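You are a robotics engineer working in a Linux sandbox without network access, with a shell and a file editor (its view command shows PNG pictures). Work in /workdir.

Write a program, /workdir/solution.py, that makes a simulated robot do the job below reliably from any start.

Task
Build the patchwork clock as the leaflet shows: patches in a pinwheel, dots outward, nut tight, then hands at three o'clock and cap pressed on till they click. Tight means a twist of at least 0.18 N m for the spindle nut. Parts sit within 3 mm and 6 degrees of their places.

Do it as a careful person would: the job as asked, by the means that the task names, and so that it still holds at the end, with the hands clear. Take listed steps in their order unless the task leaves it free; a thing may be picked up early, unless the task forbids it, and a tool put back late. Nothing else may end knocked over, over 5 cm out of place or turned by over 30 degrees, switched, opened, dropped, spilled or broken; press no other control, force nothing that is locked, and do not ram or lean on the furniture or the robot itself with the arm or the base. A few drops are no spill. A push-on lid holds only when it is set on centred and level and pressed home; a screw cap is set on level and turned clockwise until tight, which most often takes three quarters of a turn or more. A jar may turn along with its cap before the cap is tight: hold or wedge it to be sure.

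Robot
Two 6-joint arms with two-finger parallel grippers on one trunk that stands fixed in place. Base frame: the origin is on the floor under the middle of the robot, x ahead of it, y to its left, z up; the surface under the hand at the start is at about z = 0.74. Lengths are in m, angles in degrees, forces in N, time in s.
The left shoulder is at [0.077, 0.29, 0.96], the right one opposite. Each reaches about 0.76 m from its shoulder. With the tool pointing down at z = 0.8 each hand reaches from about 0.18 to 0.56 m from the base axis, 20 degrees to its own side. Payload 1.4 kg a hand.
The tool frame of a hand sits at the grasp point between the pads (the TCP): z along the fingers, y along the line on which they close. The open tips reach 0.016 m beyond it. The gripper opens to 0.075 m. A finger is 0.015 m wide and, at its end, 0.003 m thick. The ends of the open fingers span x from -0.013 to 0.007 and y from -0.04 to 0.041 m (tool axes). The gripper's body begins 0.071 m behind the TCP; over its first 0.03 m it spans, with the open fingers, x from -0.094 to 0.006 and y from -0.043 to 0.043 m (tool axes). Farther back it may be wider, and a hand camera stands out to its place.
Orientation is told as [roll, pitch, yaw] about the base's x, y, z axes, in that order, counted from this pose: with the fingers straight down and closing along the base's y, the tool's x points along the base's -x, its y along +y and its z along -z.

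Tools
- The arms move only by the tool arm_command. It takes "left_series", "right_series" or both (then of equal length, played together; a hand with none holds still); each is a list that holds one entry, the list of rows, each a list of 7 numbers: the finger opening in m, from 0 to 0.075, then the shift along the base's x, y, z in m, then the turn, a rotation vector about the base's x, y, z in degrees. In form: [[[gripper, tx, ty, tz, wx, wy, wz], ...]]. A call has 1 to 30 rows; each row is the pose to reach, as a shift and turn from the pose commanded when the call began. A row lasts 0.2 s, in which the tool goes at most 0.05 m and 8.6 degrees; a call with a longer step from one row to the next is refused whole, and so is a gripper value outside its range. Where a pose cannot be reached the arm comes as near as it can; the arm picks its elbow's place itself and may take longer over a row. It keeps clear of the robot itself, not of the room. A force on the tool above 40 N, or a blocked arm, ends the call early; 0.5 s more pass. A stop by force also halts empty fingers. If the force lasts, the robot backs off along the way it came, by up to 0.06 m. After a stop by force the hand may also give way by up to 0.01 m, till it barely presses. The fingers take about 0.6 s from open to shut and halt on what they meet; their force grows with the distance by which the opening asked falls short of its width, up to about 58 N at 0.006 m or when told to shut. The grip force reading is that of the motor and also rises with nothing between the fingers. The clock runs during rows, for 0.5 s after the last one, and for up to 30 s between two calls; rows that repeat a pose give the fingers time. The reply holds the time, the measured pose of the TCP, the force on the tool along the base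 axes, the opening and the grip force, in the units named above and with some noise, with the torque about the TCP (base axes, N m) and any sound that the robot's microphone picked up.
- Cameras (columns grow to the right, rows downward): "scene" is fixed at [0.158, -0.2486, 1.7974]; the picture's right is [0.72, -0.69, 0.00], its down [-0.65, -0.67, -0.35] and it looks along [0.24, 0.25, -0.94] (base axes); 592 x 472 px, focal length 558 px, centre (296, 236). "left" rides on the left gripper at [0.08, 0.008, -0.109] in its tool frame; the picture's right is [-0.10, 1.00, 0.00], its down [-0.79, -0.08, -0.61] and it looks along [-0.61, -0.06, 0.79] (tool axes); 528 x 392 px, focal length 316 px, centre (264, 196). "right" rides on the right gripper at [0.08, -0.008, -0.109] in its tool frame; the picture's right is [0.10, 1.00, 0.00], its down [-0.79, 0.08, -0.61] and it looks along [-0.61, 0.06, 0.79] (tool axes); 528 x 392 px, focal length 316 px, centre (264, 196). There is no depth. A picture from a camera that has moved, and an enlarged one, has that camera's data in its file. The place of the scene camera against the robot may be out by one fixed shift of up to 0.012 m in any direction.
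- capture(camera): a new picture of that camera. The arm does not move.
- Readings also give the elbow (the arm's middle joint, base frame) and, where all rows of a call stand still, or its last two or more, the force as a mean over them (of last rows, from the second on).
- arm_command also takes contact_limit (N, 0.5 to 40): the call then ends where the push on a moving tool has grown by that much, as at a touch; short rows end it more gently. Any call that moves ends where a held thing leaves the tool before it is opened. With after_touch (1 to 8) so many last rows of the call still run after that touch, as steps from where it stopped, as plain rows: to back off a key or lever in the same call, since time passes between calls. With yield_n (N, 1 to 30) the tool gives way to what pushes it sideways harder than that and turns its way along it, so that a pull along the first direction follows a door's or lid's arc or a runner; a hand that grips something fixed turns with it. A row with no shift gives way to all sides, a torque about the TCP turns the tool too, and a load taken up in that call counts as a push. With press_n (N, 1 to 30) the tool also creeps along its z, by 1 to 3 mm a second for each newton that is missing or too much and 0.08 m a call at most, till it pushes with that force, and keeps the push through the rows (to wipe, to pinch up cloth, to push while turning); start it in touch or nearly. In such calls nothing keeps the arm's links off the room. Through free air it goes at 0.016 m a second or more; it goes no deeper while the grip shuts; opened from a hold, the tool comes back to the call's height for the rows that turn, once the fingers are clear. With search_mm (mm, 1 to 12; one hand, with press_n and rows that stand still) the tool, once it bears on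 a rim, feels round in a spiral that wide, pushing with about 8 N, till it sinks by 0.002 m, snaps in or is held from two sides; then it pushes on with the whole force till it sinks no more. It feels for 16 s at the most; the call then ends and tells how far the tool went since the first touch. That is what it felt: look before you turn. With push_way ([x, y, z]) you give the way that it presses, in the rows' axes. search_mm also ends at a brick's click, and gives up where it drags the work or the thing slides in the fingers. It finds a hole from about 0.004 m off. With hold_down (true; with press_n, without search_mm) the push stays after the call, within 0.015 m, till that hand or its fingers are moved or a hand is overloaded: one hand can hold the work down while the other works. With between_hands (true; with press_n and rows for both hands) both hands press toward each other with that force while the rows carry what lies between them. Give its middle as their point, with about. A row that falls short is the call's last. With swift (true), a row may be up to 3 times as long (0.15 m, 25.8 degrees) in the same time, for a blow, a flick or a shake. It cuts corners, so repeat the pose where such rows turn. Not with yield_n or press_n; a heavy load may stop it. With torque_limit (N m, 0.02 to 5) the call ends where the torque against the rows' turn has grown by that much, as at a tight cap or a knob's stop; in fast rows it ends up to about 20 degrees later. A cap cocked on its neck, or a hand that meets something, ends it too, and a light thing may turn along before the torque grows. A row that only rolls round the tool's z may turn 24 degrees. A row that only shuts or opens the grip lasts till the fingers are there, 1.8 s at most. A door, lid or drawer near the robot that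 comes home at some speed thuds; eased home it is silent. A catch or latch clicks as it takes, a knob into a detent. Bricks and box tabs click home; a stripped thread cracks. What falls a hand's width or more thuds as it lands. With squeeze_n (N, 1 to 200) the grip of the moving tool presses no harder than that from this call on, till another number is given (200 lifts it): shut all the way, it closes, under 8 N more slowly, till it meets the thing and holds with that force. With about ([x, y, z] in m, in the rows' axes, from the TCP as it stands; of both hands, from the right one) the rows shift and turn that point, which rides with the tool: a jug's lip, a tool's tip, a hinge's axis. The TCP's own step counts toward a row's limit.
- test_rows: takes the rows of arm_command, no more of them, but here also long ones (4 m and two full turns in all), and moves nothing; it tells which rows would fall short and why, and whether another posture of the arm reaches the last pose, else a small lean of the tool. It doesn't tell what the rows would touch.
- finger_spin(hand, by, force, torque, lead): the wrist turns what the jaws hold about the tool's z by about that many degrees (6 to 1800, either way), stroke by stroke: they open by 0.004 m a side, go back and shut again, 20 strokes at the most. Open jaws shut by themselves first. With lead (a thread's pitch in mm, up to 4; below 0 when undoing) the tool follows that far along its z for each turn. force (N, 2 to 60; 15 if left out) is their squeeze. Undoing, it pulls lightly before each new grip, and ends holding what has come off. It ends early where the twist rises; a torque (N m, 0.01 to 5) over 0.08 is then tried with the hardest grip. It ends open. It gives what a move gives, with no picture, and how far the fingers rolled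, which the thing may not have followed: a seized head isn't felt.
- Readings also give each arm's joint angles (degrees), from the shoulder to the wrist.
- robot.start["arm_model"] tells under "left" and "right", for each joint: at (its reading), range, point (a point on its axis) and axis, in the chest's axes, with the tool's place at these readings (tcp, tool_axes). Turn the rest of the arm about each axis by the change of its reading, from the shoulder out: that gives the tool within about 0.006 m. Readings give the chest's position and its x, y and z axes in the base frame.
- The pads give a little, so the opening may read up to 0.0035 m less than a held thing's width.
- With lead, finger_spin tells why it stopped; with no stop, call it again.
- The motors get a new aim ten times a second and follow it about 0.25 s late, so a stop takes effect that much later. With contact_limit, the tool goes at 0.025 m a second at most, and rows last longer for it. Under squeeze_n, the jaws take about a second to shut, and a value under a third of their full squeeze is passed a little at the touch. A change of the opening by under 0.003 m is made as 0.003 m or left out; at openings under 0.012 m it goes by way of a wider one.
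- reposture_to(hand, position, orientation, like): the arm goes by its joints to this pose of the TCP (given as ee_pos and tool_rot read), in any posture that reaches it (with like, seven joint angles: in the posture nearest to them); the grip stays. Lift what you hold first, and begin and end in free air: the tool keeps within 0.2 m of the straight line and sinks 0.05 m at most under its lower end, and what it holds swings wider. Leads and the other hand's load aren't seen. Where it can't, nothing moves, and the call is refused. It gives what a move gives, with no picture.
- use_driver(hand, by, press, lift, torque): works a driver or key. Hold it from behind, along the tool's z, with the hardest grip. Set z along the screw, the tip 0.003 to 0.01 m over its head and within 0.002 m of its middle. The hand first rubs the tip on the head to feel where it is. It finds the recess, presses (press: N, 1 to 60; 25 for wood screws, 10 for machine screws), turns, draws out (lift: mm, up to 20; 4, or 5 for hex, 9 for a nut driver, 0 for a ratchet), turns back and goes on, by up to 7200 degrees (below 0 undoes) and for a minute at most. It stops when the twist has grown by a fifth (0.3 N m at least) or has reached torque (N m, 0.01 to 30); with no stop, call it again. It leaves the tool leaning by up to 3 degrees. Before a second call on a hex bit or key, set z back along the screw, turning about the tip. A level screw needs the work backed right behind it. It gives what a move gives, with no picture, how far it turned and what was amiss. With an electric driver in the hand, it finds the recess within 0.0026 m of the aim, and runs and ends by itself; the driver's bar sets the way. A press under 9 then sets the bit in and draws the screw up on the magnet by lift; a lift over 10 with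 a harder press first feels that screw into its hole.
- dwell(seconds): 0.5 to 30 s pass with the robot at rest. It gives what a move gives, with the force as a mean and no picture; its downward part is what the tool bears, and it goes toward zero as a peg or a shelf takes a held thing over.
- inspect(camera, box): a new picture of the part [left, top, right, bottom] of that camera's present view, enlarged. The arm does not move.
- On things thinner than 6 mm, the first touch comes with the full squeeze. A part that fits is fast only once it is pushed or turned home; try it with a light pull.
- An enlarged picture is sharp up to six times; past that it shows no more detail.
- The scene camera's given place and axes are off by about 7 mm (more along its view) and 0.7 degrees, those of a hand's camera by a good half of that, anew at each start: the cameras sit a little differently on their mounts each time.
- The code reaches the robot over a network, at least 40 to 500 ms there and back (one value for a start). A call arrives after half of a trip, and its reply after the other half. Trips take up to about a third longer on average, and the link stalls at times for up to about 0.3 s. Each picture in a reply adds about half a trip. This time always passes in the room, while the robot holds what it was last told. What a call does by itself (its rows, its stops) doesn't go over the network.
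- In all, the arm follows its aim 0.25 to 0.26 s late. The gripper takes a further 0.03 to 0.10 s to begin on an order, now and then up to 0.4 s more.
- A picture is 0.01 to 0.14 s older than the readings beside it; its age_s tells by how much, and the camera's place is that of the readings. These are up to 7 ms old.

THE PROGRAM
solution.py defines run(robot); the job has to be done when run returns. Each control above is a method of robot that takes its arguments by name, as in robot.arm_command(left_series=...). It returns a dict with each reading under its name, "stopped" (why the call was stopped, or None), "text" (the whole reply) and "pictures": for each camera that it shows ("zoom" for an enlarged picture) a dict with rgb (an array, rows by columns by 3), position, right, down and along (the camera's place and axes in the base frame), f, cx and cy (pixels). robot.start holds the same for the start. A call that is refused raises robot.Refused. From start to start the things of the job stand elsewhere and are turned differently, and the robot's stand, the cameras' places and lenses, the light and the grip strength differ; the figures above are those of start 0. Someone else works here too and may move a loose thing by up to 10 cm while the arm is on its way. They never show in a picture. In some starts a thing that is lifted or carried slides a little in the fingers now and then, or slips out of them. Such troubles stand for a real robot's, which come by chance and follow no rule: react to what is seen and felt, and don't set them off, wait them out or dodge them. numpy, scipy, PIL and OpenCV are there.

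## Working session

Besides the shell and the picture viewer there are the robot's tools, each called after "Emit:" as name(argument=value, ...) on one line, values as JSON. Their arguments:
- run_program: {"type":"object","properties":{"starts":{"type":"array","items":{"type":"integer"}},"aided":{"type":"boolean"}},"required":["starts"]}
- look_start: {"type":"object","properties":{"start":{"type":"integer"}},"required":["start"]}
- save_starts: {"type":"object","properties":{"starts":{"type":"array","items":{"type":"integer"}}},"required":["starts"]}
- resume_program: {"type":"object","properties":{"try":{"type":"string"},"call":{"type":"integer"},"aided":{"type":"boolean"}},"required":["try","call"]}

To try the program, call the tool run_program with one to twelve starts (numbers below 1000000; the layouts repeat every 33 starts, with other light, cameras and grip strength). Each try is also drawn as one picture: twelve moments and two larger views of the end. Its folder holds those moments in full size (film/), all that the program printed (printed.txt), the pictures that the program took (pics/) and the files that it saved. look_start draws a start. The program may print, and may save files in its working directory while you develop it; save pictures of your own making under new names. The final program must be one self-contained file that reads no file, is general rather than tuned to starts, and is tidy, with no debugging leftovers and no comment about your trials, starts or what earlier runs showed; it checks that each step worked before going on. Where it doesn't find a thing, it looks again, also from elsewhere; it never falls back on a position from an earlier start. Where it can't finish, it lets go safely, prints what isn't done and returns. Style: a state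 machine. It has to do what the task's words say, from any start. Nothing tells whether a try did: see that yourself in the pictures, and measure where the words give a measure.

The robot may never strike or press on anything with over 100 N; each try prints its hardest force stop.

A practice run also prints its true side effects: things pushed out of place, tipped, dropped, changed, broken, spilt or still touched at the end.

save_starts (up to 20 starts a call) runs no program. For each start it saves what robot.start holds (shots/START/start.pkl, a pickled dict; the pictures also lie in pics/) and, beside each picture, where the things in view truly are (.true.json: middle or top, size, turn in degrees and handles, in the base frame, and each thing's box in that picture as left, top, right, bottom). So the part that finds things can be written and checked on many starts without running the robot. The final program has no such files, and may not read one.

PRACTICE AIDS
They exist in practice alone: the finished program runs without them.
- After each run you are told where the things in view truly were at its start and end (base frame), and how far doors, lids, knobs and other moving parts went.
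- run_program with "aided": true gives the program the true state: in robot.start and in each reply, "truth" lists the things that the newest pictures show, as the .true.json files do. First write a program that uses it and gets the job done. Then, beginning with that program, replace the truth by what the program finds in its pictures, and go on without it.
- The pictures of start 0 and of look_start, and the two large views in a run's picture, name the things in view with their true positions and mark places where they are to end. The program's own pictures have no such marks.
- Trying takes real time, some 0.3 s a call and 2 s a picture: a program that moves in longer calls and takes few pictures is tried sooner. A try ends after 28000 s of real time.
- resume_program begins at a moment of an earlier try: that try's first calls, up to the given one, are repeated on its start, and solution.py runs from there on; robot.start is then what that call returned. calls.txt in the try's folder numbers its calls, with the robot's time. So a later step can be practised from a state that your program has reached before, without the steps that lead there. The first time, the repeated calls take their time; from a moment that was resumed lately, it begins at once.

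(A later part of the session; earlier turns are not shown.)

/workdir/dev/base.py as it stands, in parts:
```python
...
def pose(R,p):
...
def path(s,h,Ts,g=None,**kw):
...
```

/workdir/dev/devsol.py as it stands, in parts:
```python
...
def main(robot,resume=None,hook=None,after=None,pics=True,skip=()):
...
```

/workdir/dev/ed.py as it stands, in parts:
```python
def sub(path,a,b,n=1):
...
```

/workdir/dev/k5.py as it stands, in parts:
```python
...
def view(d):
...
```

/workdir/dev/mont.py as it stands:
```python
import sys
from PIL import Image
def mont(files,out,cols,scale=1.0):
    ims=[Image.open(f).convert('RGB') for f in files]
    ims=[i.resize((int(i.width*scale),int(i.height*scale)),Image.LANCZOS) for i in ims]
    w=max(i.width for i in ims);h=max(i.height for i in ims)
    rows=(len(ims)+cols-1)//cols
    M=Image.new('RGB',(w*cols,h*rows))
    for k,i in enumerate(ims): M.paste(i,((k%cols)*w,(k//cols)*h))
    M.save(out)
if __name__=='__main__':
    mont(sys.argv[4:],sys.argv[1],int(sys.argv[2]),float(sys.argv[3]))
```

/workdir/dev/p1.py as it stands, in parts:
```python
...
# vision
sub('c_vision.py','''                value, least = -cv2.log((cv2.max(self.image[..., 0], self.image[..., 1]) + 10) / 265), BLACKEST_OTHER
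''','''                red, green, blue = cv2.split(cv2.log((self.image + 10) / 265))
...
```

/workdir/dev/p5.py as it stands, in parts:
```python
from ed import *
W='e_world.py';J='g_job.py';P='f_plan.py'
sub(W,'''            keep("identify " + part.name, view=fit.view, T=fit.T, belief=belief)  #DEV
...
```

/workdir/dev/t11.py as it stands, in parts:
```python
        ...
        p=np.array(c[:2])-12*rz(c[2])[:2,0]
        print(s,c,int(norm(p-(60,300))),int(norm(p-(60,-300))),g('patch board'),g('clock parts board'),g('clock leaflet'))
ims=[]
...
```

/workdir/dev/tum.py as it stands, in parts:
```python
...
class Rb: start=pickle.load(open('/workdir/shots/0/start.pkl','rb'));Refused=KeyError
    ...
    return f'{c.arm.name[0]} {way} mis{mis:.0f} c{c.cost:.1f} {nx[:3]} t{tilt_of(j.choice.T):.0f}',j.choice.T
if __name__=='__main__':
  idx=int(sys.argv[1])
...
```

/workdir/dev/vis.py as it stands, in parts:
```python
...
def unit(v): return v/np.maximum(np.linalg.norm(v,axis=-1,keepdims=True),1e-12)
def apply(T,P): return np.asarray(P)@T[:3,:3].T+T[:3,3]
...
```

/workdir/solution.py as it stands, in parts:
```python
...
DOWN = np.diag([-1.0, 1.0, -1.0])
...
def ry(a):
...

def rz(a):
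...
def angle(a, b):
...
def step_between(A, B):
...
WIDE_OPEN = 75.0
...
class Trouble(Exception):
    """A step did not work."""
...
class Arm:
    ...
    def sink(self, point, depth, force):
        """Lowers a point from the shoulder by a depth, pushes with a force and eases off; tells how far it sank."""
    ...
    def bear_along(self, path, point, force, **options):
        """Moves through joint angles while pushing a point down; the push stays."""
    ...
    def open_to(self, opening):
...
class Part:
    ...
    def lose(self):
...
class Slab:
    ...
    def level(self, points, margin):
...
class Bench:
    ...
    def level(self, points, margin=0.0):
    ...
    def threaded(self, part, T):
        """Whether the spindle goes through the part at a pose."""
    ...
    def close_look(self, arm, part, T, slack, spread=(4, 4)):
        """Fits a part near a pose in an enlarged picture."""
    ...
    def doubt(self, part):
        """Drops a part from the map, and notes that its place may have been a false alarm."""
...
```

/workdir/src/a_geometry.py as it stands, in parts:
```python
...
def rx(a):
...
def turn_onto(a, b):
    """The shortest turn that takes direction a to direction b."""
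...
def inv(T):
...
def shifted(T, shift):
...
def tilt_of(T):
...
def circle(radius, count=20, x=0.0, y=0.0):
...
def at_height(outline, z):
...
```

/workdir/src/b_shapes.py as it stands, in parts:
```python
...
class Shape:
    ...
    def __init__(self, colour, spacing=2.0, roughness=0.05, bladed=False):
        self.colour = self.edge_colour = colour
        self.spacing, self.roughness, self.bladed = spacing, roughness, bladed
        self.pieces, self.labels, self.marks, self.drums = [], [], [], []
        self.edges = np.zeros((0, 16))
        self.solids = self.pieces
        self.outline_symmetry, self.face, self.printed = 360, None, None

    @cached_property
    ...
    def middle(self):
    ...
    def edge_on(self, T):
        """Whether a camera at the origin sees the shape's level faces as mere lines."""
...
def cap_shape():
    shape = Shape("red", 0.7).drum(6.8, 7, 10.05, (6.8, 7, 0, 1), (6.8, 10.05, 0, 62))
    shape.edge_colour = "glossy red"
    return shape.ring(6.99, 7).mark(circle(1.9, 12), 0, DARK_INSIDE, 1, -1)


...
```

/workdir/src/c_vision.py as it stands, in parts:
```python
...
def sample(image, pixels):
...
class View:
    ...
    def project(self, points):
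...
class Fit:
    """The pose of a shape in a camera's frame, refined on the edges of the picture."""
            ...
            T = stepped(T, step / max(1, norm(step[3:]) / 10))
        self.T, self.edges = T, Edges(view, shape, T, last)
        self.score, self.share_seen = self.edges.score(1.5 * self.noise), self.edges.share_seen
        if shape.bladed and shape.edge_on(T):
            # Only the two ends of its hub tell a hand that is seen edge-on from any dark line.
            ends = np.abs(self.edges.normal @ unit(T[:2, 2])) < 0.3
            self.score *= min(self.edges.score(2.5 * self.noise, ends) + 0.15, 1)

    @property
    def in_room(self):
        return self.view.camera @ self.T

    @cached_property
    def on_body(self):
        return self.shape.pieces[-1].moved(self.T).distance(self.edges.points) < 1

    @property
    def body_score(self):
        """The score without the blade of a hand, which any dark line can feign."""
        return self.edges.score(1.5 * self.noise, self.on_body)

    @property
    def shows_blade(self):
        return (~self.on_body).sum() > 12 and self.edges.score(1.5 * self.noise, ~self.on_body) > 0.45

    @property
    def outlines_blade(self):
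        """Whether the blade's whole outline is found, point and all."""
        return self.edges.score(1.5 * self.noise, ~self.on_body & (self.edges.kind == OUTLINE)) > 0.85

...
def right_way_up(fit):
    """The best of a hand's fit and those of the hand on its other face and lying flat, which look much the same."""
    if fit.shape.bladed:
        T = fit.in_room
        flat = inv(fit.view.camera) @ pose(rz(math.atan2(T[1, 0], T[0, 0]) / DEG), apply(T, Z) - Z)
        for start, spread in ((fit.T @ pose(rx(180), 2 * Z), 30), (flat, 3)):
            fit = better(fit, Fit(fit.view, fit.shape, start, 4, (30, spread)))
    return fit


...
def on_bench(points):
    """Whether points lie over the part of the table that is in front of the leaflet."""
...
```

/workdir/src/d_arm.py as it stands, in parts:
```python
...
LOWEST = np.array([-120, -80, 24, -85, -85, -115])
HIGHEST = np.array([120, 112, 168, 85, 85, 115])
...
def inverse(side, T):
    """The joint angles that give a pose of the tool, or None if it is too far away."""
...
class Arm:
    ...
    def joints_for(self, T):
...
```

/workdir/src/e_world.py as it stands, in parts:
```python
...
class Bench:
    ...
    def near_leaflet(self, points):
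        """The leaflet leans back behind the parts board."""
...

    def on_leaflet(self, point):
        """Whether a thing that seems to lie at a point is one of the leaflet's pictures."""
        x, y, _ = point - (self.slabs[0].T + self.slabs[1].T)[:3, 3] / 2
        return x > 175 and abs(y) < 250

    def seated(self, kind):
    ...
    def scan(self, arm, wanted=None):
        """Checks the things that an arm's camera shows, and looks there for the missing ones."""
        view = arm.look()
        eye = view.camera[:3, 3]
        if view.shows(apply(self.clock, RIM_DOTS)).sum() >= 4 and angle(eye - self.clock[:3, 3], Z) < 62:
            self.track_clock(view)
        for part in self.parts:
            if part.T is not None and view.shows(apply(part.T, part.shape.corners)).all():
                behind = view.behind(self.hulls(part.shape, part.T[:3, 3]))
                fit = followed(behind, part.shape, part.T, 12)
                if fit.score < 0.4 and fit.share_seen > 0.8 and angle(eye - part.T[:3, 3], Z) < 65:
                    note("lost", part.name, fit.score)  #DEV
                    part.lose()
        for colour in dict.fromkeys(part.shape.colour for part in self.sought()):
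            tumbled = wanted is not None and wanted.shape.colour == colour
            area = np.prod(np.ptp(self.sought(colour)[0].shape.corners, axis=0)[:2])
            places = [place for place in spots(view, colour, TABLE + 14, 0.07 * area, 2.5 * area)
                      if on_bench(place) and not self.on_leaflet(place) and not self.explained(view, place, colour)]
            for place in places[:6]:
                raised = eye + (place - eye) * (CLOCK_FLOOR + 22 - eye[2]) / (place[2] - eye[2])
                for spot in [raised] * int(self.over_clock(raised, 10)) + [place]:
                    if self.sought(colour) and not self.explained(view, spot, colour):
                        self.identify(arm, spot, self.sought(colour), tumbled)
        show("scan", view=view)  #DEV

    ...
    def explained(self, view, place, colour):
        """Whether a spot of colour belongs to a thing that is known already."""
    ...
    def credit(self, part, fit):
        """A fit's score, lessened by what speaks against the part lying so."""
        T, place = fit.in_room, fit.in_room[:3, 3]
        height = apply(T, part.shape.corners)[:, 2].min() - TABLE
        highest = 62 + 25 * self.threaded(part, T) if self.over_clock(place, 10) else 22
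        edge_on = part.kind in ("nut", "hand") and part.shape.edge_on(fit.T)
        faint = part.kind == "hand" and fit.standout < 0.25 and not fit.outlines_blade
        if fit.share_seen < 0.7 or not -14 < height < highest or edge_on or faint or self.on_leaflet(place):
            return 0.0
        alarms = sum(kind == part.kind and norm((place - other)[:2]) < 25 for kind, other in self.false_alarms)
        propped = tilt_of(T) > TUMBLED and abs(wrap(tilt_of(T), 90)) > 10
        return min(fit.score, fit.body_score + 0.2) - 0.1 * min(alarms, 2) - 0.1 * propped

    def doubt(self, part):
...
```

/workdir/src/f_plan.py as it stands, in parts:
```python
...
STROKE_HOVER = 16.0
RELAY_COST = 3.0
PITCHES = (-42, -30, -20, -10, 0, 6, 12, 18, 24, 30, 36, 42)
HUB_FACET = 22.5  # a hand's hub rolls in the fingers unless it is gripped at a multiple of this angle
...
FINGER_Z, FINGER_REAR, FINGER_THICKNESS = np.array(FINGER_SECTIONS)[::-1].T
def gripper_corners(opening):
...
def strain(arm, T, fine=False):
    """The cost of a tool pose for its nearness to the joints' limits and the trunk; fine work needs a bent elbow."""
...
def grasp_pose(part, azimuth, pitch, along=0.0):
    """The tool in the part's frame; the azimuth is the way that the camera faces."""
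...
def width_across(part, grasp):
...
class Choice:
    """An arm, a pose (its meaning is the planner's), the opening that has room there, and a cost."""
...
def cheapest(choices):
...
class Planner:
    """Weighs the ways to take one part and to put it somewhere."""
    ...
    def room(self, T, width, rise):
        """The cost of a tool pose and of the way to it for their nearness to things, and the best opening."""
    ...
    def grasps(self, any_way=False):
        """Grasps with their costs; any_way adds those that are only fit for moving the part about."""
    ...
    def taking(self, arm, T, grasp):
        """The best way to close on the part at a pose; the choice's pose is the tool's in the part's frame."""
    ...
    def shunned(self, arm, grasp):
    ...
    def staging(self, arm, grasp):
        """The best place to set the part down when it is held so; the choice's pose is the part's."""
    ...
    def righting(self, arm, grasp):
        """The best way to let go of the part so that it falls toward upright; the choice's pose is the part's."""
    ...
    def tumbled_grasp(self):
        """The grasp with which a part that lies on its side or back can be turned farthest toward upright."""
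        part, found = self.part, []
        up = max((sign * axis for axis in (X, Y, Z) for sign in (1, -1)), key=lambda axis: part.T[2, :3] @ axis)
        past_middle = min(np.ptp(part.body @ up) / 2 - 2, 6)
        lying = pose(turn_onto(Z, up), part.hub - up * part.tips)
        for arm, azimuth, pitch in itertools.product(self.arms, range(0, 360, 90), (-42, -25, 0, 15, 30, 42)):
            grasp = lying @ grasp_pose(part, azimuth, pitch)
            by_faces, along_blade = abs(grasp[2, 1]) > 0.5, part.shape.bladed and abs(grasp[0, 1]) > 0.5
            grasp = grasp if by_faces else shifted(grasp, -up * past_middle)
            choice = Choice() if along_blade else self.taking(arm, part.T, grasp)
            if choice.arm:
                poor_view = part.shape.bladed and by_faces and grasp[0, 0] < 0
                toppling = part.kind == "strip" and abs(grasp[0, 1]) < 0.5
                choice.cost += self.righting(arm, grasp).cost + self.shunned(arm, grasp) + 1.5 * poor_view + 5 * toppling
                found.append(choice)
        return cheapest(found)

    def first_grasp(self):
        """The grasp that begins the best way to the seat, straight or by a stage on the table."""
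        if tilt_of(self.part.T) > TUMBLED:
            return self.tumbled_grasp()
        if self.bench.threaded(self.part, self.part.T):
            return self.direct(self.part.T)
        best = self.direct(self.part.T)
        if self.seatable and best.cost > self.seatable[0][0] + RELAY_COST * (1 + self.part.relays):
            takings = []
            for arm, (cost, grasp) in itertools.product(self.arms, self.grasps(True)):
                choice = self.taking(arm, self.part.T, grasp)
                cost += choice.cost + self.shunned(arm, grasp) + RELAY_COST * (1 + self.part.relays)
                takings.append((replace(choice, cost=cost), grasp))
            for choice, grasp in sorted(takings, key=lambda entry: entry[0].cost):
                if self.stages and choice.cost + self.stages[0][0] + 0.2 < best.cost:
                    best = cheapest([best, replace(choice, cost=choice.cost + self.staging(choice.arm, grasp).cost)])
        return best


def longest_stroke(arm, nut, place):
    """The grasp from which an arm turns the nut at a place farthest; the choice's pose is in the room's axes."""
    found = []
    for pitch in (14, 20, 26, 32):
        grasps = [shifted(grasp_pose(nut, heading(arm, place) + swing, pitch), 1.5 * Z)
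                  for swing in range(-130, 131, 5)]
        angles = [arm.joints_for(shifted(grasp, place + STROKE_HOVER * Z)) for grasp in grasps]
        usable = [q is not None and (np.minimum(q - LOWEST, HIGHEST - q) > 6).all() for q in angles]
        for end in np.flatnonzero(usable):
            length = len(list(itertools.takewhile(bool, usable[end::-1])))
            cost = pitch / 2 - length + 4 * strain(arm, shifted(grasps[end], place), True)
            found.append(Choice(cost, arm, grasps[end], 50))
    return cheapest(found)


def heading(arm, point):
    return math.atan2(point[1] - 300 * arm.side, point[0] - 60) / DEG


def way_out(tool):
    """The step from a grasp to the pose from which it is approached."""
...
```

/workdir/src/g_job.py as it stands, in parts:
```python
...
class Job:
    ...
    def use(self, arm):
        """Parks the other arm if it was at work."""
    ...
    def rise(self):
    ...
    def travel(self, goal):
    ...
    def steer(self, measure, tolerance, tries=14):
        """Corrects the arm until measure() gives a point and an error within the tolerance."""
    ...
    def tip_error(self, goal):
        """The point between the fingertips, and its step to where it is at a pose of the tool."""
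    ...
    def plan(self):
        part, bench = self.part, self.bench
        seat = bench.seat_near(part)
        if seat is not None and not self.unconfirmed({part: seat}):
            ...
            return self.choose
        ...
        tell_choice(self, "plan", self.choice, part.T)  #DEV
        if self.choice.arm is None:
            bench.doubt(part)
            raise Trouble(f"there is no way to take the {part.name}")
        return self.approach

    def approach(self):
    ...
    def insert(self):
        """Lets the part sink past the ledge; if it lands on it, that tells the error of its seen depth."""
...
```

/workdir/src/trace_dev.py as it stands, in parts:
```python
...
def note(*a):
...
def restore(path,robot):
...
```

```bash
cd /workdir/dev; cat > why.py <<'E'
from tum import *
import f_plan,collections,json,glob
def load(run,name):
    j,_=restore(f'/workdir/runs/{run}/ck/{name}.pkl',Rb());return j
if __name__=='__main__':
  for run,name in (('045_start151','0649_plan'),('045_start153','0484_plan'),('045_start155','0803_plan')):
    j=load(run,name);p=j.part;print(run,p.name,p.T[:3,3].round(),tilt_of(p.T))
    P=Planner(j.bench,j.arms,p)
    for arm in j.arms:
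        up = max((sign * axis for axis in (X, Y, Z) for sign in (1, -1)), key=lambda axis: p.T[2, :3] @ axis)
        lying = pose(turn_onto(Z, up), p.hub - up * p.tips)
        for az in range(0,360,90):
            o=[]
            for pitch in (-60,-50,-42,-25,0,15,30,42,50,60,70):
                T=p.T@lying@grasp_pose(p,az,pitch);q=inverse(arm.side,T)
                if q is None: o.append('far');continue
                if arm.joints_for(T) is None: o.append('j'+str(np.flatnonzero((q<LOWEST)|(q>HIGHEST))).strip('[]').replace(' ',''));continue
                s=strain(arm,T,True);s2=strain(arm,shifted(T,way_out(T)));r=P.room(T,width_across(p,inv(p.T)@T),way_out(T))[0]
                o.append(f'{s:.0f}/{s2:.0f}/{r:.0f}'+('L' if j.bench.near_leaflet(apply(T,gripper_corners(66))) else ''))
            print(' ',arm.name,az,o)
  names=collections.Counter();L=[]
  for f in sorted(glob.glob('/workdir/shots/*/pics/*scene.true.json')+glob.glob('/workdir/shots/*/*scene.true.json')):
    t=json.load(open(f));t=t if isinstance(t,list) else t['things'];d={x['name']:x for x in t};names.update(d.keys())
    k=[n for n in d if 'leaf' in n or 'instr' in n]
    if k: L.append((d[k[0]]['centre'],d[k[0]]['size'],d[k[0]]['yaw'],d['clock parts board']['centre'],d['patch board']['centre']))
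  print(names)
  for l in L[:12]: print(l)
E
python3 why.py
```

```text
045_start151 yellow patch [640.   7. 758.] 179.74253095511037
  left 0 ['far', 'far', 'far', 'far', 'far', 'far', 'far', 'far', 'far', 'far', 'far']
  left 90 ['j5', 'j5', 'j5', 'j5', 'far', 'far', 'far', 'far', 'far', 'far', 'far']
  left 180 ['far', 'far', 'far', 'far', 'far', 'far', 'far', 'far', 'far', 'far', 'far']
  left 270 ['far', 'far', 'far', 'far', 'far', 'far', 'far', '2/0/inf', '0/0/inf', '0/0/inf', '0/0/inf']
  right 0 ['far', 'far', 'far', 'far', 'far', 'far', 'far', 'far', 'far', 'far', 'far']
  right 90 ['j5', 'j5', 'j5', 'j25', 'far', 'far', 'far', 'far', 'far', 'far', 'far']
  right 180 ['far', 'far', 'far', 'far', 'far', 'far', 'far', 'far', 'far', 'far', 'far']
  right 270 ['far', 'far', 'far', 'far', 'far', 'far', 'far', 'far', '1/0/inf', '0/0/inf', '0/0/inf']
045_start153 strip 3 [ 638. -120.  752.] 46.01343868953803
  left 0 ['far', 'far', 'far', 'far', 'far', 'far', 'far', 'far', '5/0/0', '1/0/inf', '0/0/inf']
  left 90 ['far', 'far', 'far', 'far', 'far', 'far', 'far', 'far', 'far', 'far', 'far']
  left 180 ['j5', 'j5', 'j5', 'far', 'far', 'far', 'far', 'far', 'far', 'far', 'far']
  left 270 ['far', 'far', 'far', 'far', 'far', 'far', 'far', 'far', 'far', 'far', 'far']
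  right 0 ['far', 'far', 'far', '1/0/infL', '0/0/0', '0/0/0', '0/0/0', '0/0/0', '0/0/0', '0/0/inf', '1/inf/inf']
  right 90 ['far', 'far', 'far', 'far', '0/0/0', '0/0/inf', '0/0/inf', '1/2/inf', 'j3', 'j3', 'j3']
  right 180 ['7/1/inf', '0/0/inf', '0/0/inf', '0/0/0', '0/0/0', '0/0/0', '0/0/infL', '2/inf/infL', 'j5', 'far', 'far']
  right 270 ['j35', 'j35', 'j5', 'j5', 'j5', 'j5', 'j5', 'far', 'far', 'far', 'far']
045_start155 red patch [ 191. -199.  759.] 178.6284494008717
  left 0 ['j5', 'j5', 'j5', 'j5', 'j5', 'j35', 'far', 'far', 'far', 'far', 'far']
  left 90 ['j5', 'j5', 'inf/inf/0', 'inf/inf/0', 'j5', 'j5', 'far', 'far', 'far', 'far', 'far']
  left 180 ['far', 'far', 'far', 'far', 'far', 'inf/inf/0', 'inf/inf/0', 'inf/inf/0', 'inf/inf/0', 'inf/7/inf', '6/3/inf']
  left 270 ['far', 'far', 'far', 'far', 'far', 'inf/inf/0', 'inf/inf/0', 'inf/inf/0', 'inf/inf/0', 'inf/inf/inf', 'inf/inf/inf']
  right 0 ['inf/inf/inf', 'inf/inf/inf', 'inf/inf/inf', 'inf/inf/0', 'inf/inf/0', 'inf/inf/0', 'j2', 'j2', 'j2', 'j2', 'j2']
  right 90 ['inf/inf/inf', 'inf/inf/inf', 'inf/inf/0', 'inf/inf/0', 'inf/inf/0', 'j5', 'j5', 'j5', 'j5', 'j5', 'j5']
  right 180 ['inf/inf/inf', 'j2', 'j2', 'j2', 'j5', 'j5', 'j5', 'j5', 'j5', 'j5', 'j35']
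  right 270 ['1/0/inf', '1/0/inf', '1/0/inf', 'inf/inf/0', 'inf/inf/0', 'inf/inf/0', 'inf/inf/0', 'inf/inf/0', 'inf/inf/0', 'j5', 'j5']
Counter({'clock board': 33, 'clock patch': 33, 'hour strip': 33, 'centre square': 33, 'spindle nut': 33, 'hour hand': 33, 'minute hand': 33, 'patch board': 33, 'spindle cap': 31, 'clock parts board': 27})
```

```bash
cd /workdir/dev; cat > why2.py <<'E'
from why import *
j=load('045_start153','0484_plan');p=j.part;P=Planner(j.bench,j.arms,p);print(p.T.round(2))
for arm in j.arms[1:]:
  for cost,g in P.grasps(True):
    c=P.taking(arm,p.T,g)
    if c.arm: print(arm.name,g[:3,1].round(1),round(cost,1),round(c.cost,1),'staging',P.staging(arm,g).cost,'righting',P.righting(arm,g).cost)
print(len(P.stages),P.free_places,len(P.seatable))
j=load('045_start155','0803_plan');p=j.part;print(p.T.round(2))
E
python3 why2.py; cd ..; python3 - <<'E'
import sys; sys.path.insert(0,'dev')
from mont import mont
import glob
F=[sorted(glob.glob(f'runs/045_start{r}/dbg/{n}*'))[0] for r,n in ((153,'0484_id'),(153,'0484_sc'),(154,'0495_id'),(154,'0463_sc'),(155,'0803_sc'),(151,'0649_sc'))]
mont(F,'dev/m1.png',3,1.0)
E
```

```text
[[   0.46    0.58    0.68  637.66]
 [  -0.88    0.41    0.24 -119.8 ]
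 [  -0.14   -0.71    0.69  751.86]
 [   0.      0.      0.      1.  ]]
36 [array([280.,   0., 740.]), array([280.,  80., 740.]), array([280., -80., 740.])] 48
[[   0.36    0.93   -0.02  190.58]
 [   0.93   -0.36   -0.01 -198.81]
 [  -0.02   -0.01   -1.    758.92]
 [   0.      0.      0.      1.  ]]Traceback (most recent call last):
  File "<stdin>", line 4, in <module>
IndexError: list index out of range
```

View /workdir/dev/m1.png

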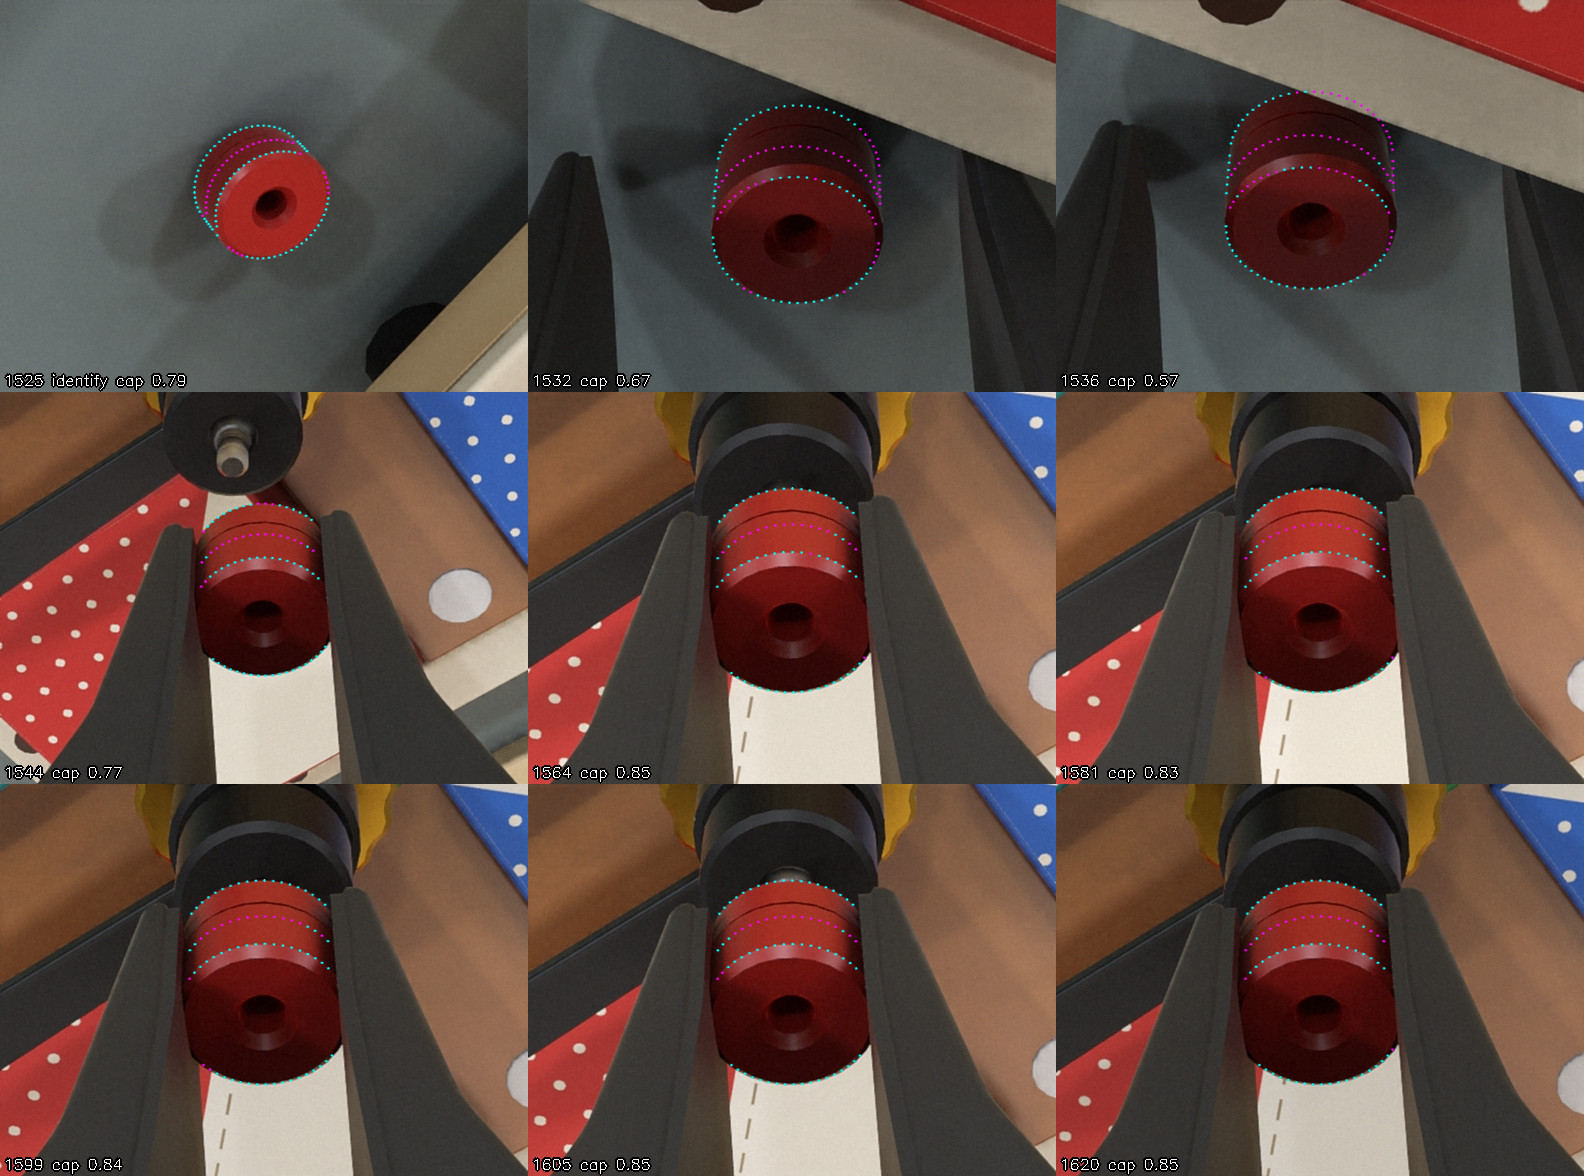

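```bash
cd /workdir/dev; cat ed.py; python3 - <<'E'
from ed import *
sub('b_shapes.py','''        self.outline_symmetry, self.face, self.printed = 360, None, None
''','''        self.outline_symmetry, self.face, self.printed, self.blind_hole = 360, None, None, False
''')
sub('b_shapes.py','''    shape.edge_colour = "glossy red"
''','''    shape.edge_colour, shape.blind_hole = "glossy red", True
''')
sub('c_vision.py','''    @property
    def standout(self):''','''    @property
    def shows_top(self):
        return self.T[:3, 2] @ self.T[:3, 3] < 0

    @property
    def shows_hole(self):
        """Whether the face that is turned to the camera is dark in its middle."""
        rings = [at_height(circle(radius), 2 * self.shape.middle[2] * self.shows_top) for radius in (1, 4.5)]
        inner, outer = sample(self.view.image[..., 0], self.view.project(apply(self.T, rings)))
        self.ratio = np.percentile(inner, 30) / np.percentile(outer, 30)  #DEV
        return np.percentile(inner, 30) < 0.7 * np.percentile(outer, 30)

    @property
    def standout(self):''')
sub('c_vision.py','''    """The best of a hand's fit and those of the hand on its other face and lying flat, which look much the same."""
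    if fit.shape.bladed:''','''    """Sets right the fit of a cap or a hand, which look much the same on their other face."""
    if fit.shape.blind_hole and not fit.shape.edge_on(fit.T) and fit.shows_hole == fit.shows_top:
        return Fit(fit.view, fit.shape, fit.T @ pose(rx(180), 2 * fit.shape.middle), 2)
    if fit.shape.bladed:''')
sub('e_world.py','''    def on_leaflet(self, point):
        """Whether a thing that seems to lie at a point is one of the leaflet's pictures."""
        x, y, _ = point - (self.slabs[0].T + self.slabs[1].T)[:3, 3] / 2
        return x > 175 and abs(y) < 250
''','''    def past_leaflet(self, point):
        """How far a point lies past the line from which a thing that is seen there may be a picture in the leaflet."""
        x, y, _ = point - (self.slabs[0].T + self.slabs[1].T)[:3, 3] / 2
        return max(x - 165, 0) * (abs(y) < 250)
''')
sub('e_world.py','''                      if on_bench(place) and not self.on_leaflet(place) and not self.explained(view, place, colour)]
            for place in places[:6]:''','''                      if on_bench(place) and self.past_leaflet(place) < 45 and not self.explained(view, place, colour)]
            for place in sorted(places, key=self.past_leaflet)[:6]:''')
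sub('e_world.py',''' or edge_on or faint or self.on_leaflet(place):''',''' or edge_on or faint:''')
sub('e_world.py','''        return min(fit.score, fit.body_score + 0.2) - 0.1 * min(alarms, 2) - 0.1 * propped
''','''        doubts = min(alarms, 2) + propped + self.past_leaflet(place) / 15
        return min(fit.score, fit.body_score + 0.2) - 0.1 * doubts
''')
E
cat k5.py; cat > k6.py <<'E'
from k5 import *
import glob
R=[]
for f in sorted(glob.glob('/workdir/runs/0*/keep/*identify-cap*')):
    try: d=pickle.load(open(f,'rb'))
    except Exception: continue
    if d['belief']<0.6: continue
    v=view(d);fit=Fit(v,cap_shape(),d['T'],2);h=fit.shows_hole
    R.append((round(float(fit.ratio),2),f.split('/')[3][:3]+'/'+f.split('start')[1][:12],round(tilt_of(fit.in_room)),round(float(unit(fit.T[:3,3])@fit.T[:3,2]),2),round(float(fit.score),2)))
R.sort();print(len(R))
for r in R[:25]: print(r)
print([r[0] for r in R[25::5]])
E
python3 k6.py
```

```text
def sub(path,a,b,n=1):
    path='/workdir/src/'+path if not path.startswith('/') else path
    s=open(path).read(); assert s.count(a)>=1,(path,a); assert n==0 or s.count(a)==1,('many',path,a)
    open(path,'w').write(s.replace(a,b))
def between(path,a,b,new):
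    path='/workdir/src/'+path if not path.startswith('/') else path
    s=open(path).read(); i=s.index(a); j=s.index(b,i+1) if b else len(s)
    open(path,'w').write(s[:i]+new+s[j:])
import sys,glob,pickle
sys.path.insert(0,'/workdir/src')
from g_job import *
def view(d):
    v=View(dict(rgb=d['rgb'],f=d['f'],cx=d['cx'],cy=d['cy']),d['camera'],[Hull(c,black=b) for c,p,b in d['gripper']]);v.blockers=[Hull(c,black=b) for c,p,b in d['blockers']];return vTraceback (most recent call last):
  File "/workdir/dev/k6.py", line 8, in <module>
    v=view(d);fit=Fit(v,cap_shape(),d['T'],2);h=fit.shows_hole
  File "/workdir/dev/k5.py", line 5, in view
    v=View(dict(rgb=d['rgb'],f=d['f'],cx=d['cx'],cy=d['cy']),d['camera'],[Hull(c,black=b) for c,p,b in d['gripper']]);v.blockers=[Hull(c,black=b) for c,p,b in d['blockers']];return v
                    ~^^^^^^^
KeyError: 'rgb'
```

```bash
cd /workdir/dev; grep -n "def keep" -A8 ../src/trace_dev.py; sed -i 's/v=view(d);/v=view(d["view"]);/' k6.py; python3 k6.py
```

```text
26:def keep(tag,**kw):
27-    if not TR.get('pics'): return
28-    os.makedirs('keep',exist_ok=True)
29-    for k,v in kw.items():
30-        if hasattr(v,'rgb'): kw[k]=dict(rgb=v.rgb,f=v.f,cx=v.centre[0]+.5,cy=v.centre[1]+.5,camera=v.camera,gripper=[(h.corners,h.planes,h.black) for h in v.gripper],blockers=[(h.corners,h.planes,h.black) for h in v.blockers])
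31-    pickle.dump(kw,open(f"keep/{TR['calls']:04d}_{tag.replace(' ','-')}.pkl",'wb'))
32-class Counted:
33-    def __init__(s,robot): s._r=robot;s.start=robot.start;s.Refused=robot.Refused
34-    def __getattr__(s,k):
20
(0.15, '045/150/keep/152', 174, 0.91, 0.82)
(0.16, '045/150/keep/152', 3, -0.9, 0.79)
(0.19, '045/150/keep/172', 3, -0.95, 0.85)
(0.19, '045/150/keep/218', 3, -0.95, 0.85)
(0.2, '045/150/keep/194', 3, -0.95, 0.85)
(0.2, '045/150/keep/243', 3, -0.95, 0.85)
(0.2, '045/150/keep/267', 3, -0.95, 0.83)
(0.22, '045/150/keep/172', 179, 0.93, 0.87)
(0.23, '045/150/keep/194', 179, 0.93, 0.86)
(0.23, '045/150/keep/218', 179, 0.93, 0.86)
(0.23, '045/150/keep/243', 179, 0.93, 0.86)
(0.23, '045/150/keep/267', 179, 0.93, 0.84)
(1.0, '045/152/keep/014', 1, -0.87, 0.9)
(1.01, '045/150/keep/014', 1, -0.93, 0.89)
(1.01, '045/152/keep/146', 1, -0.9, 0.91)
(1.01, '045/153/keep/013', 1, -0.95, 0.88)
(1.01, '045/154/keep/015', 0, -0.9, 0.88)
(1.02, '045/151/keep/014', 1, -0.92, 0.91)
(1.02, '045/155/keep/013', 1, -0.93, 0.89)
(1.21, '045/152/keep/146', 53, -0.9, 0.86)
[]
```

```bash
cd /workdir/dev; python3 - <<'E'
from ed import *
sub('c_vision.py','''        self.ratio = np.percentile(inner, 30) / np.percentile(outer, 30)  #DEV
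        return np.percentile(inner, 30) < 0.7 * np.percentile(outer, 30)''','''        return np.percentile(inner, 30) < 0.6 * np.percentile(outer, 30)''')
sub('f_plan.py','''                choice.cost += self.righting(arm, grasp).cost + self.shunned(arm, grasp) + 1.5 * poor_view + 5 * toppling
                found.append(choice)
''','''                cost = self.righting(arm, grasp).cost + self.shunned(arm, grasp) + 1.5 * poor_view + 5 * toppling
                found.append(replace(choice, cost=choice.cost + cost))
''')
sub('f_plan.py','''cost=choice.cost + self.staging(choice.arm, grasp).cost)])
        return best
''','''cost=choice.cost + self.staging(choice.arm, grasp).cost)])
        return best if best.arm else self.tumbled_grasp()

    def touching(self):
        """The best way to set the shut fingers on top of the part; the choice's pose is the tool's."""
        part, found = self.part, []
        top = np.r_[apply(part.T, part.hub)[:2], apply(part.T, part.shape.corners)[:, 2].max()]
        for arm, yaw, pitch, roll in itertools.product(self.arms, range(0, 360, 30), *[range(-45, 46, 15)] * 2):
            R = rz(yaw) @ rx(roll) @ ry(-pitch) @ DOWN
            tool = pose(R, top - FINGER_Z[-1] * R[:, 2])
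            cost = angle(R[:, 2], -Z) / 15 + strain(arm, tool, True) + self.shunned(arm, inv(part.T) @ tool)
            if cost < cheapest(found).cost and strain(arm, shifted(tool, way_out(tool))) < math.inf:
                found.append(Choice(cost + self.room(tool, 0, way_out(tool))[0], arm, tool, 0.0))
        return cheapest(found)

    def way_free(self):
        """The slide over the table that takes the part away from other things and toward easy reach."""
        place = apply(self.part.T, self.part.hub)
        things = self.points[self.points[:, 2] > self.bench.level(place[None])[0] + 3]
        ways = at_height(circle(SLIDE, 24), 0)
        x, y, _ = (place + ways).T
        gaps = cKDTree(things[:, :2]).query(np.c_[x, y])[0] - self.part.shape.span / 2
        return ways[(np.hypot(x - 380, y / 2) / 10 + np.exp(-gaps / 15)).argmin()]
''')
sub('f_plan.py','''RELAY_COST = 3.0
''','''SLIDE = 45.0
RELAY_COST = 3.0
''')
sub('g_job.py','''        if self.choice.arm is None:
            bench.doubt(part)
            raise Trouble(f"there is no way to take the {part.name}")
        return self.approach
''','''        if self.choice.arm:
            return self.approach
        self.choice = Planner(bench, self.arms, part).touching()
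        if self.choice.arm is None or bench.threaded(part, part.T):
            bench.doubt(part)
            raise Trouble(f"there is no way to take the {part.name}")
        return self.slide

    def slide(self):
        """Draws a part that cannot be taken where it lies to a better place, under the shut fingertips."""
        arm, part, tool = self.choice.arm, self.part, self.choice.T
        way = Planner(self.bench, self.arms, part).way_free()
        self.use(arm)
        arm.opening = WIDE_OPEN
        part.failed_grasps.append((arm.name, inv(part.T) @ tool))
        self.travel(arm.joints_for(shifted(tool, way_out(tool))))
        fit = self.bench.close_look(arm, part, part.T, 14, (6, 6))
        note("slide", arm.name, way, fit.score, fit.body_score, tool[:3, 2], arm.q, step_between(part.T, fit.in_room))  #DEV
        if min(fit.score, fit.body_score) < 0.6:
            self.bench.doubt(part)
            raise Trouble(f"the {part.name} is not where it was")
        tool = shifted(tool, apply(fit.in_room, part.hub) - apply(part.T, part.hub) + 5 * Z)
        arm.open_to(self.choice.opening)
        self.steer(lambda: self.tip_error(tool), (1.5, 1.5, 2, 4, 4, 4))
        arm.sink(arm.tips, 6, 4)
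        path = [arm.joints_for(shifted(arm.tool, share * way)) for share in np.linspace(0, 1, 12)]
        arm.bear_along([arm.q] + [q for q in path if q is not None], arm.tips, 4)
        part.lose()
        self.rise()
        return self.choose
''')
E
cat > stub_res.py <<'E'
import sys; sys.path.insert(0,'/workdir/dev')
from devsol import *
def run(robot):
    S={}
    def hook(job,state):
        S.setdefault('p',job.part);S.setdefault('c',TR['calls'])
        if S['p'].seat is not None or TR['calls']>S['c']+@N@: raise StopIteration
    main(robot,resume='/workdir/runs/@CK@.pkl',hook=hook)
E
cat > rs <<'E'
#!/bin/bash
# rs RUN CKNAME [maxcalls]
sed "s#@CK@#$1/ck/$2#; s#@N@#${3:-350}#" /workdir/dev/stub_res.py > /workdir/solution.py
E
chmod +x rs; cat > why2.py <<'E'
from why import *
for run,name in (('045_start151','0649_plan'),('045_start153','0484_plan'),('045_start155','0803_plan')):
    j=load(run,name);t=time.time();s=j.plan();c=j.choice;print(run,s.__name__,c.arm.name,c.cost,c.T[:3,2],Planner(j.bench,j.arms,j.part).way_free(),time.time()-t)
E
python3 why2.py; ./rs 045_start151 0649_plan
```

```text
045_start151 slide left 2.922996957801622 [ 0.43 -0.5  -0.75] [-44.62  -5.87   0.  ] 0.12411189079284668
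045_start153 approach right 6.920323328478027 [-0.  1.  0.] [-27.39  35.7    0.  ] 0.788130521774292
045_start155 slide right 3.6123373756361197 [-0.71  0.   -0.71] [41.57 17.22  0.  ] 0.16756486892700195
```

Emit:
resume_program(try="045_start151", call=649, aided=true)

```text
start 151: the program ran to its end; ended at 888 s after 130 calls; force stops 0; side effects: none; picture: runs/046_start151/film.png
truly, at the start (base frame, m): clock board middle [0.46, -0.01, 0.782], turned -91.0 degrees; clock patch middle [0.433, 0.128, 0.758], turned 99.0 degrees; clock patch middle [0.356, 0.259, 0.756], turned -102.0 degrees; clock patch middle [0.598, 0.207, 0.752], turned 132.0 degrees; clock patch middle [0.515, 0.265, 0.758], turned 0.0 degrees; hour strip middle [0.585, -0.154, 0.753], turned 110.0 degrees; hour strip middle [0.55, -0.202, 0.753], turned -90.0 degrees; hour strip middle [0.56, -0.26, 0.753], turned -87.0 degrees; hour strip middle [0.421, -0.334, 0.753], turned 166.0 degrees; centre square middle [0.49, -0.337, 0.755], turned -90.0 degrees; spindle nut middle [0.492, -0.263, 0.75], turned -29.0 degrees; hour hand middle [0.437, -0.188, 0.75], turned -41.0 degrees; minute hand middle [0.365, -0.278, 0.755], turned -86.0 degrees; spindle cap middle [0.46, -0.3, 0.752], turned 180.0 degrees; clock parts board middle [0.48, -0.23, 0.746], turned -90.0 degrees; patch board middle [0.465, 0.215, 0.743], turned -90.0 degrees
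truly, at the end (base frame, m): clock board middle [0.448, -0.004, 0.782], turned -90.0 degrees; clock patch middle [0.477, 0.037, 0.776], turned -90.0 degrees; clock patch middle [0.477, -0.045, 0.776], turned -180.0 degrees; clock patch middle [0.396, -0.045, 0.776], turned 90.0 degrees; clock patch middle [0.515, 0.265, 0.758], turned 0.0 degrees; hour strip middle [0.436, -0.045, 0.771], turned -180.0 degrees; hour strip middle [0.436, 0.036, 0.771], turned 0.0 degrees; hour strip middle [0.476, -0.004, 0.771], turned -90.0 degrees; hour strip middle [0.395, -0.004, 0.771], turned 90.0 degrees; centre square middle [0.437, -0.005, 0.779], turned 87.0 degrees; spindle nut middle [0.492, -0.263, 0.75], turned -29.0 degrees; hour hand middle [0.437, -0.188, 0.75], turned -41.0 degrees; spindle cap middle [0.46, -0.3, 0.752], turned 180.0 degrees; clock parts board middle [0.48, -0.23, 0.746], turned -90.0 degrees; patch board middle [0.465, 0.215, 0.743], turned -90.0 degrees; clock leaflet middle [0.771, -0.009, 0.873], turned -95.0 degrees
While in state 'bring': the clock has moved, or the yellow patch has slid in the fingers
```

```bash
cd /workdir; dev/tr 046_start151 640 1000 "identify|STATE (slide|pick|set_d|release)|TROUBLE|plan |slide|righting|RESULT|sank|TRUE" 170 | head -60; python3 - <<'E'
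import json,glob
for f in sorted(glob.glob('/workdir/shots/*/**/*.true.json',recursive=True)):
    t=json.load(open(f));t=t if isinstance(t,list) else t['things'];d={x['name']:x for x in t}
    if 'clock leaflet' in d: print(f,d['clock leaflet'])
E
dev/rs 045_start155 0803_plan
```

```text
[649] STATE plan t 0.00
[649] plan none
[649] STATE slide t 0.00
[652] slide left [-44.62 -5.87 0.] 0.92 0.92 [0.43 -0.5 -0.75] [-26.41 56.68 67.29 9.39 -17.21 -65.5] [-1.85 -2.68 -3.08 -0.21 0.14 0.13]
[658] sank 6 4 [-0.04 0.59 0.01 -0.08 -0.02 0.09] [-1.82 0.35 -6.32] [-7.5 2.5 6.6]
[661] TRUE square 4.00 clock -91.00 yellow patch before choose
[665] identify yellow patch False 0.48 0.48 0.82 0.48 [604.13 8.83 738.87] 1.00
[665] identify yellow patch True 0.91 0.91 0.70 0.86 [603.92 9.07 756.89] 179.03
[665] STATE plan t 740.00
[665] plan none
[665] STATE slide t 740.00
[668] slide left [-27.39 35.7 0.] 0.95 0.95 [0.43 -0.25 -0.87] [-33.68 53.63 70.26 18.25 -0.3 -85.61] [-0.39 -1.23 -3.17 -0.06 0.28 -0.04]
[671] sank 6 4 [0.03 0.92 0.08 -0.1 -0.21 0.1] [-2.77 1.46 -10.05] [-4.1 1.9 5.5]
[678] identify yellow patch False 0.51 0.51 0.88 0.51 [586.71 35.24 737.74] 0.72
[678] identify yellow patch True 0.94 0.94 0.80 0.89 [586.52 35.22 755.69] 179.27
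[678] STATE plan t 764.60
[678] plan left 15.52 open 72.12 [3.4 0.02 -1.93] q [-30. 64.87 54.49 24.26 10.65 23.49] pitch -150.00
[681] STATE pick t 769.40
[705] righting left 14.20 open 72.98 [281.11 82.64 779.04]
[705] STATE set_down t 791.70
[711] TRUE square -3.00 clock -90.00 yellow patch before choose
[715] identify yellow patch False 0.77 0.77 1.00 0.77 [304.19 109.75 752.53] 0.87
[715] identify yellow patch True 0.78 0.78 1.00 0.73 [304.18 109.74 752.53] 0.86
[715] STATE plan t 813.20
[715] plan right 0.39 open 72.10 [1.03 -0. 26.31] q [57.82 54.68 71.18 42.34 1.53 1.22] pitch 12.00
[720] STATE pick t 825.90
[739] TROUBLE the clock has moved, or the yellow patch has slid in the fingers
[757] sank 1 2 [-0.02 0.35 -0.05 -0.02 -0.01 -0.] [-0.43 -0.61 -2.23] [-2.6 -1.4 2.8]
[759] sank 0 3 [0.01 0.47 0.01 -0.33 -0.11 0.01] [0.14 -0.31 -3.34] [-0.3 0.4 2.4]
[764] sank 1 4 [0.12 0.27 0.01 -0.08 -0.09 -0.01] [-0.84 0.08 -1.92] [-1.5 -1.3 4.4]
[769] sank 1 4 [0.04 0.14 0.01 -0.01 -0.13 -0.01] [-0.33 -0.4 -1.06] [-0.4 -0.6 5.5]
[772] STATE release t 880.00
[778] RESULT yellow patch True 0.85 0.88 [0.29 -0.18 0.36 0.23 -0.7 -0.38]
```

Emit:
resume_program(try="045_start155", call=803, aided=true)

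```text
start 155: the program ran to its end; ended at 1137 s after 160 calls; force stops 0; side effects: none; picture: runs/047_start155/film.png
truly, at the start (base frame, m): clock board middle [0.389, 0.048, 0.782], turned -95.0 degrees; clock patch middle [0.397, 0.199, 0.758], turned -129.0 degrees; clock patch middle [0.334, 0.293, 0.752], turned 127.0 degrees; clock patch middle [0.498, 0.216, 0.758], turned -19.0 degrees; clock patch middle [0.529, 0.347, 0.758], turned 136.0 degrees; hour strip middle [0.578, -0.108, 0.753], turned -24.0 degrees; hour strip middle [0.504, -0.142, 0.753], turned -82.0 degrees; hour strip middle [0.528, -0.195, 0.753], turned -69.0 degrees; hour strip middle [0.576, -0.261, 0.753], turned -20.0 degrees; centre square middle [0.444, -0.09, 0.755], turned -41.0 degrees; spindle nut middle [0.442, -0.183, 0.75], turned 5.0 degrees; hour hand middle [0.385, -0.114, 0.757], turned -90.0 degrees; minute hand middle [0.355, -0.226, 0.745], turned -106.0 degrees; spindle cap middle [0.436, -0.282, 0.752], turned 114.0 degrees; patch board middle [0.469, 0.265, 0.743], turned -88.0 degrees; clock parts board middle [0.48, -0.18, 0.746], turned -90.0 degrees
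truly, at the end (base frame, m): clock board middle [0.389, 0.048, 0.782], turned -95.0 degrees; clock patch middle [0.421, 0.086, 0.776], turned -95.0 degrees; clock patch middle [0.334, 0.293, 0.752], turned 127.0 degrees; clock patch middle [0.498, 0.216, 0.758], turned -19.0 degrees; clock patch middle [0.529, 0.347, 0.758], turned 136.0 degrees; hour strip middle [0.38, 0.089, 0.771], turned -5.0 degrees; hour strip middle [0.373, 0.009, 0.771], turned 175.0 degrees; hour strip middle [0.336, 0.052, 0.771], turned 85.0 degrees; hour strip middle [0.417, 0.045, 0.771], turned -95.0 degrees; centre square middle [0.376, 0.049, 0.779], turned -95.0 degrees; spindle nut middle [0.442, -0.183, 0.75], turned 5.0 degrees; hour hand middle [0.385, -0.114, 0.757], turned -90.0 degrees; minute hand middle [0.355, -0.226, 0.745], turned -106.0 degrees; patch board middle [0.469, 0.265, 0.743], turned -88.0 degrees; clock parts board middle [0.48, -0.18, 0.746], turned -90.0 degrees; clock leaflet middle [0.735, 0.043, 0.873], turned -84.0 degrees
```

```bash
cd /workdir; dev/tr 046_start151 668 712 "." 140 | grep -v "STATE \(choose\|find\|verify\)" | head -50; dev/tr 047_start155 640 1000 "STATE (slide|pick|set_d|release)|TROUBLE|slide|righting|RESULT|identify red patch True" 150; dev/rs 045_start150 1521_find
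```

```text
[668] slide left [-27.39 35.7 0.] 0.95 0.95 [0.43 -0.25 -0.87] [-33.68 53.63 70.26 18.25 -0.3 -85.61] [-0.39 -1.23 -3.17 -0.06 0.28 -0.04]
[669] steer [8.74 -10.33 -28.66 -0.07 -0.24 -1.08]
[670] steer [0.23 -0.64 -0.81 0.05 -0.1 0.05]
[671] sank 6 4 [0.03 0.92 0.08 -0.1 -0.21 0.1] [-2.77 1.46 -10.05] [-4.1 1.9 5.5]
[674] PART yellow patch 4
[678] identify yellow patch False 0.51 0.51 0.88 0.51 [586.71 35.24 737.74] 0.72
[678] identify yellow patch True 0.94 0.94 0.80 0.89 [586.52 35.22 755.69] 179.27
[678] STATE plan t 764.60
[678] plan left 15.52 open 72.12 [3.4 0.02 -1.93] q [-30. 64.87 54.49 24.26 10.65 23.49] pitch -150.00
[678] STATE approach t 764.60
[681] approach 0.94 [0. 0. 0. 0.09 0.08 -0.11] [-4.32 -0.25 -3.77 0. 0. 0.] 0.33
[681] STATE pick t 769.40
[683] steer [-2.89 -1.68 -1.42 0.01 0.42 -0.19]
[685] steer [0.19 -0.75 -0.3 0.34 -0.4 0.2]
[687] steer [-1.66 0.91 -5.36 0.06 0.64 -0.1]
[689] steer [-1.49 0.82 -5.1 0.06 0.62 -0.03]
[691] steer [-1.49 0.89 -3.24 0.15 0.7 -0.33]
[694] steer [0.61 -0.05 2.05 -0.12 0.2 -0.32]
[697] steer [0.34 -0.35 2.14 -0.17 0.21 -0.28]
[699] steer [0.27 -0.82 1.9 -0.21 0.16 -0.37]
[702] steer [-0.57 -0.11 0.31 -2.06 1.44 -0.09]
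[705] held 0.67 0.25 [-0.01 0.35 -0.27 1.78 0.36 -0.68] w 55.50
[705] STATE carry t 791.70
[705] seating none
[705] staging none
[705] righting left 14.20 open 72.98 [281.11 82.64 779.04]
[705] STATE set_down t 791.70
[709] set down [2.61 -0.9 -1.82 -0.64 -0.35 0.06] [-0.2 0.9 2.3]
[711] TRUE square -3.00 clock -90.00 yellow patch before choose
[711] PART yellow patch 5
[803] STATE slide t 0.00
[806] slide right [41.57 17.22 0.] 0.96 0.96 [-0.71 0. -0.71] [20.9 47.3 106.33 68.22 14.89 -9.6] [-2.3 0.9 0.61 0.32 -0.16 0.19]
[816] identify red patch True 0.96 0.96 1.00 0.91 [195.93 -196. 758.37] 178.96
[821] STATE slide t 954.00
[824] slide right [41.57 17.22 0.] 0.95 0.95 [-0.65 -0.12 -0.75] [21.37 41.33 110.91 67.57 7.57 -50.59] [-2.57 0.82 0.13 -0.5 0.18 0.41]
[834] identify red patch True 0.90 0.90 1.00 0.85 [229.66 -181.26 757.4] 178.77
[838] STATE pick t 979.40
[847] righting right 13.35 open 67.28 [280.29 -122.95 781.86]
[847] STATE set_down t 991.20
[857] identify red patch True 0.95 0.95 1.00 0.90 [257.79 -127.35 766.48] 90.45
[870] STATE pick t 1032.70
[881] righting left 2.72 open 73.29 [280.66 200.43 751.06]
[881] STATE set_down t 1046.30
[892] identify red patch True 0.80 0.80 1.00 0.75 [286.4 201.46 745.24] 0.24
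[900] STATE pick t 1079.50
[956] STATE release t 1129.60
[962] RESULT red patch True 0.91 0.87 [-0.09 -0.17 0.2 0.19 -0.07 -0.19]
```

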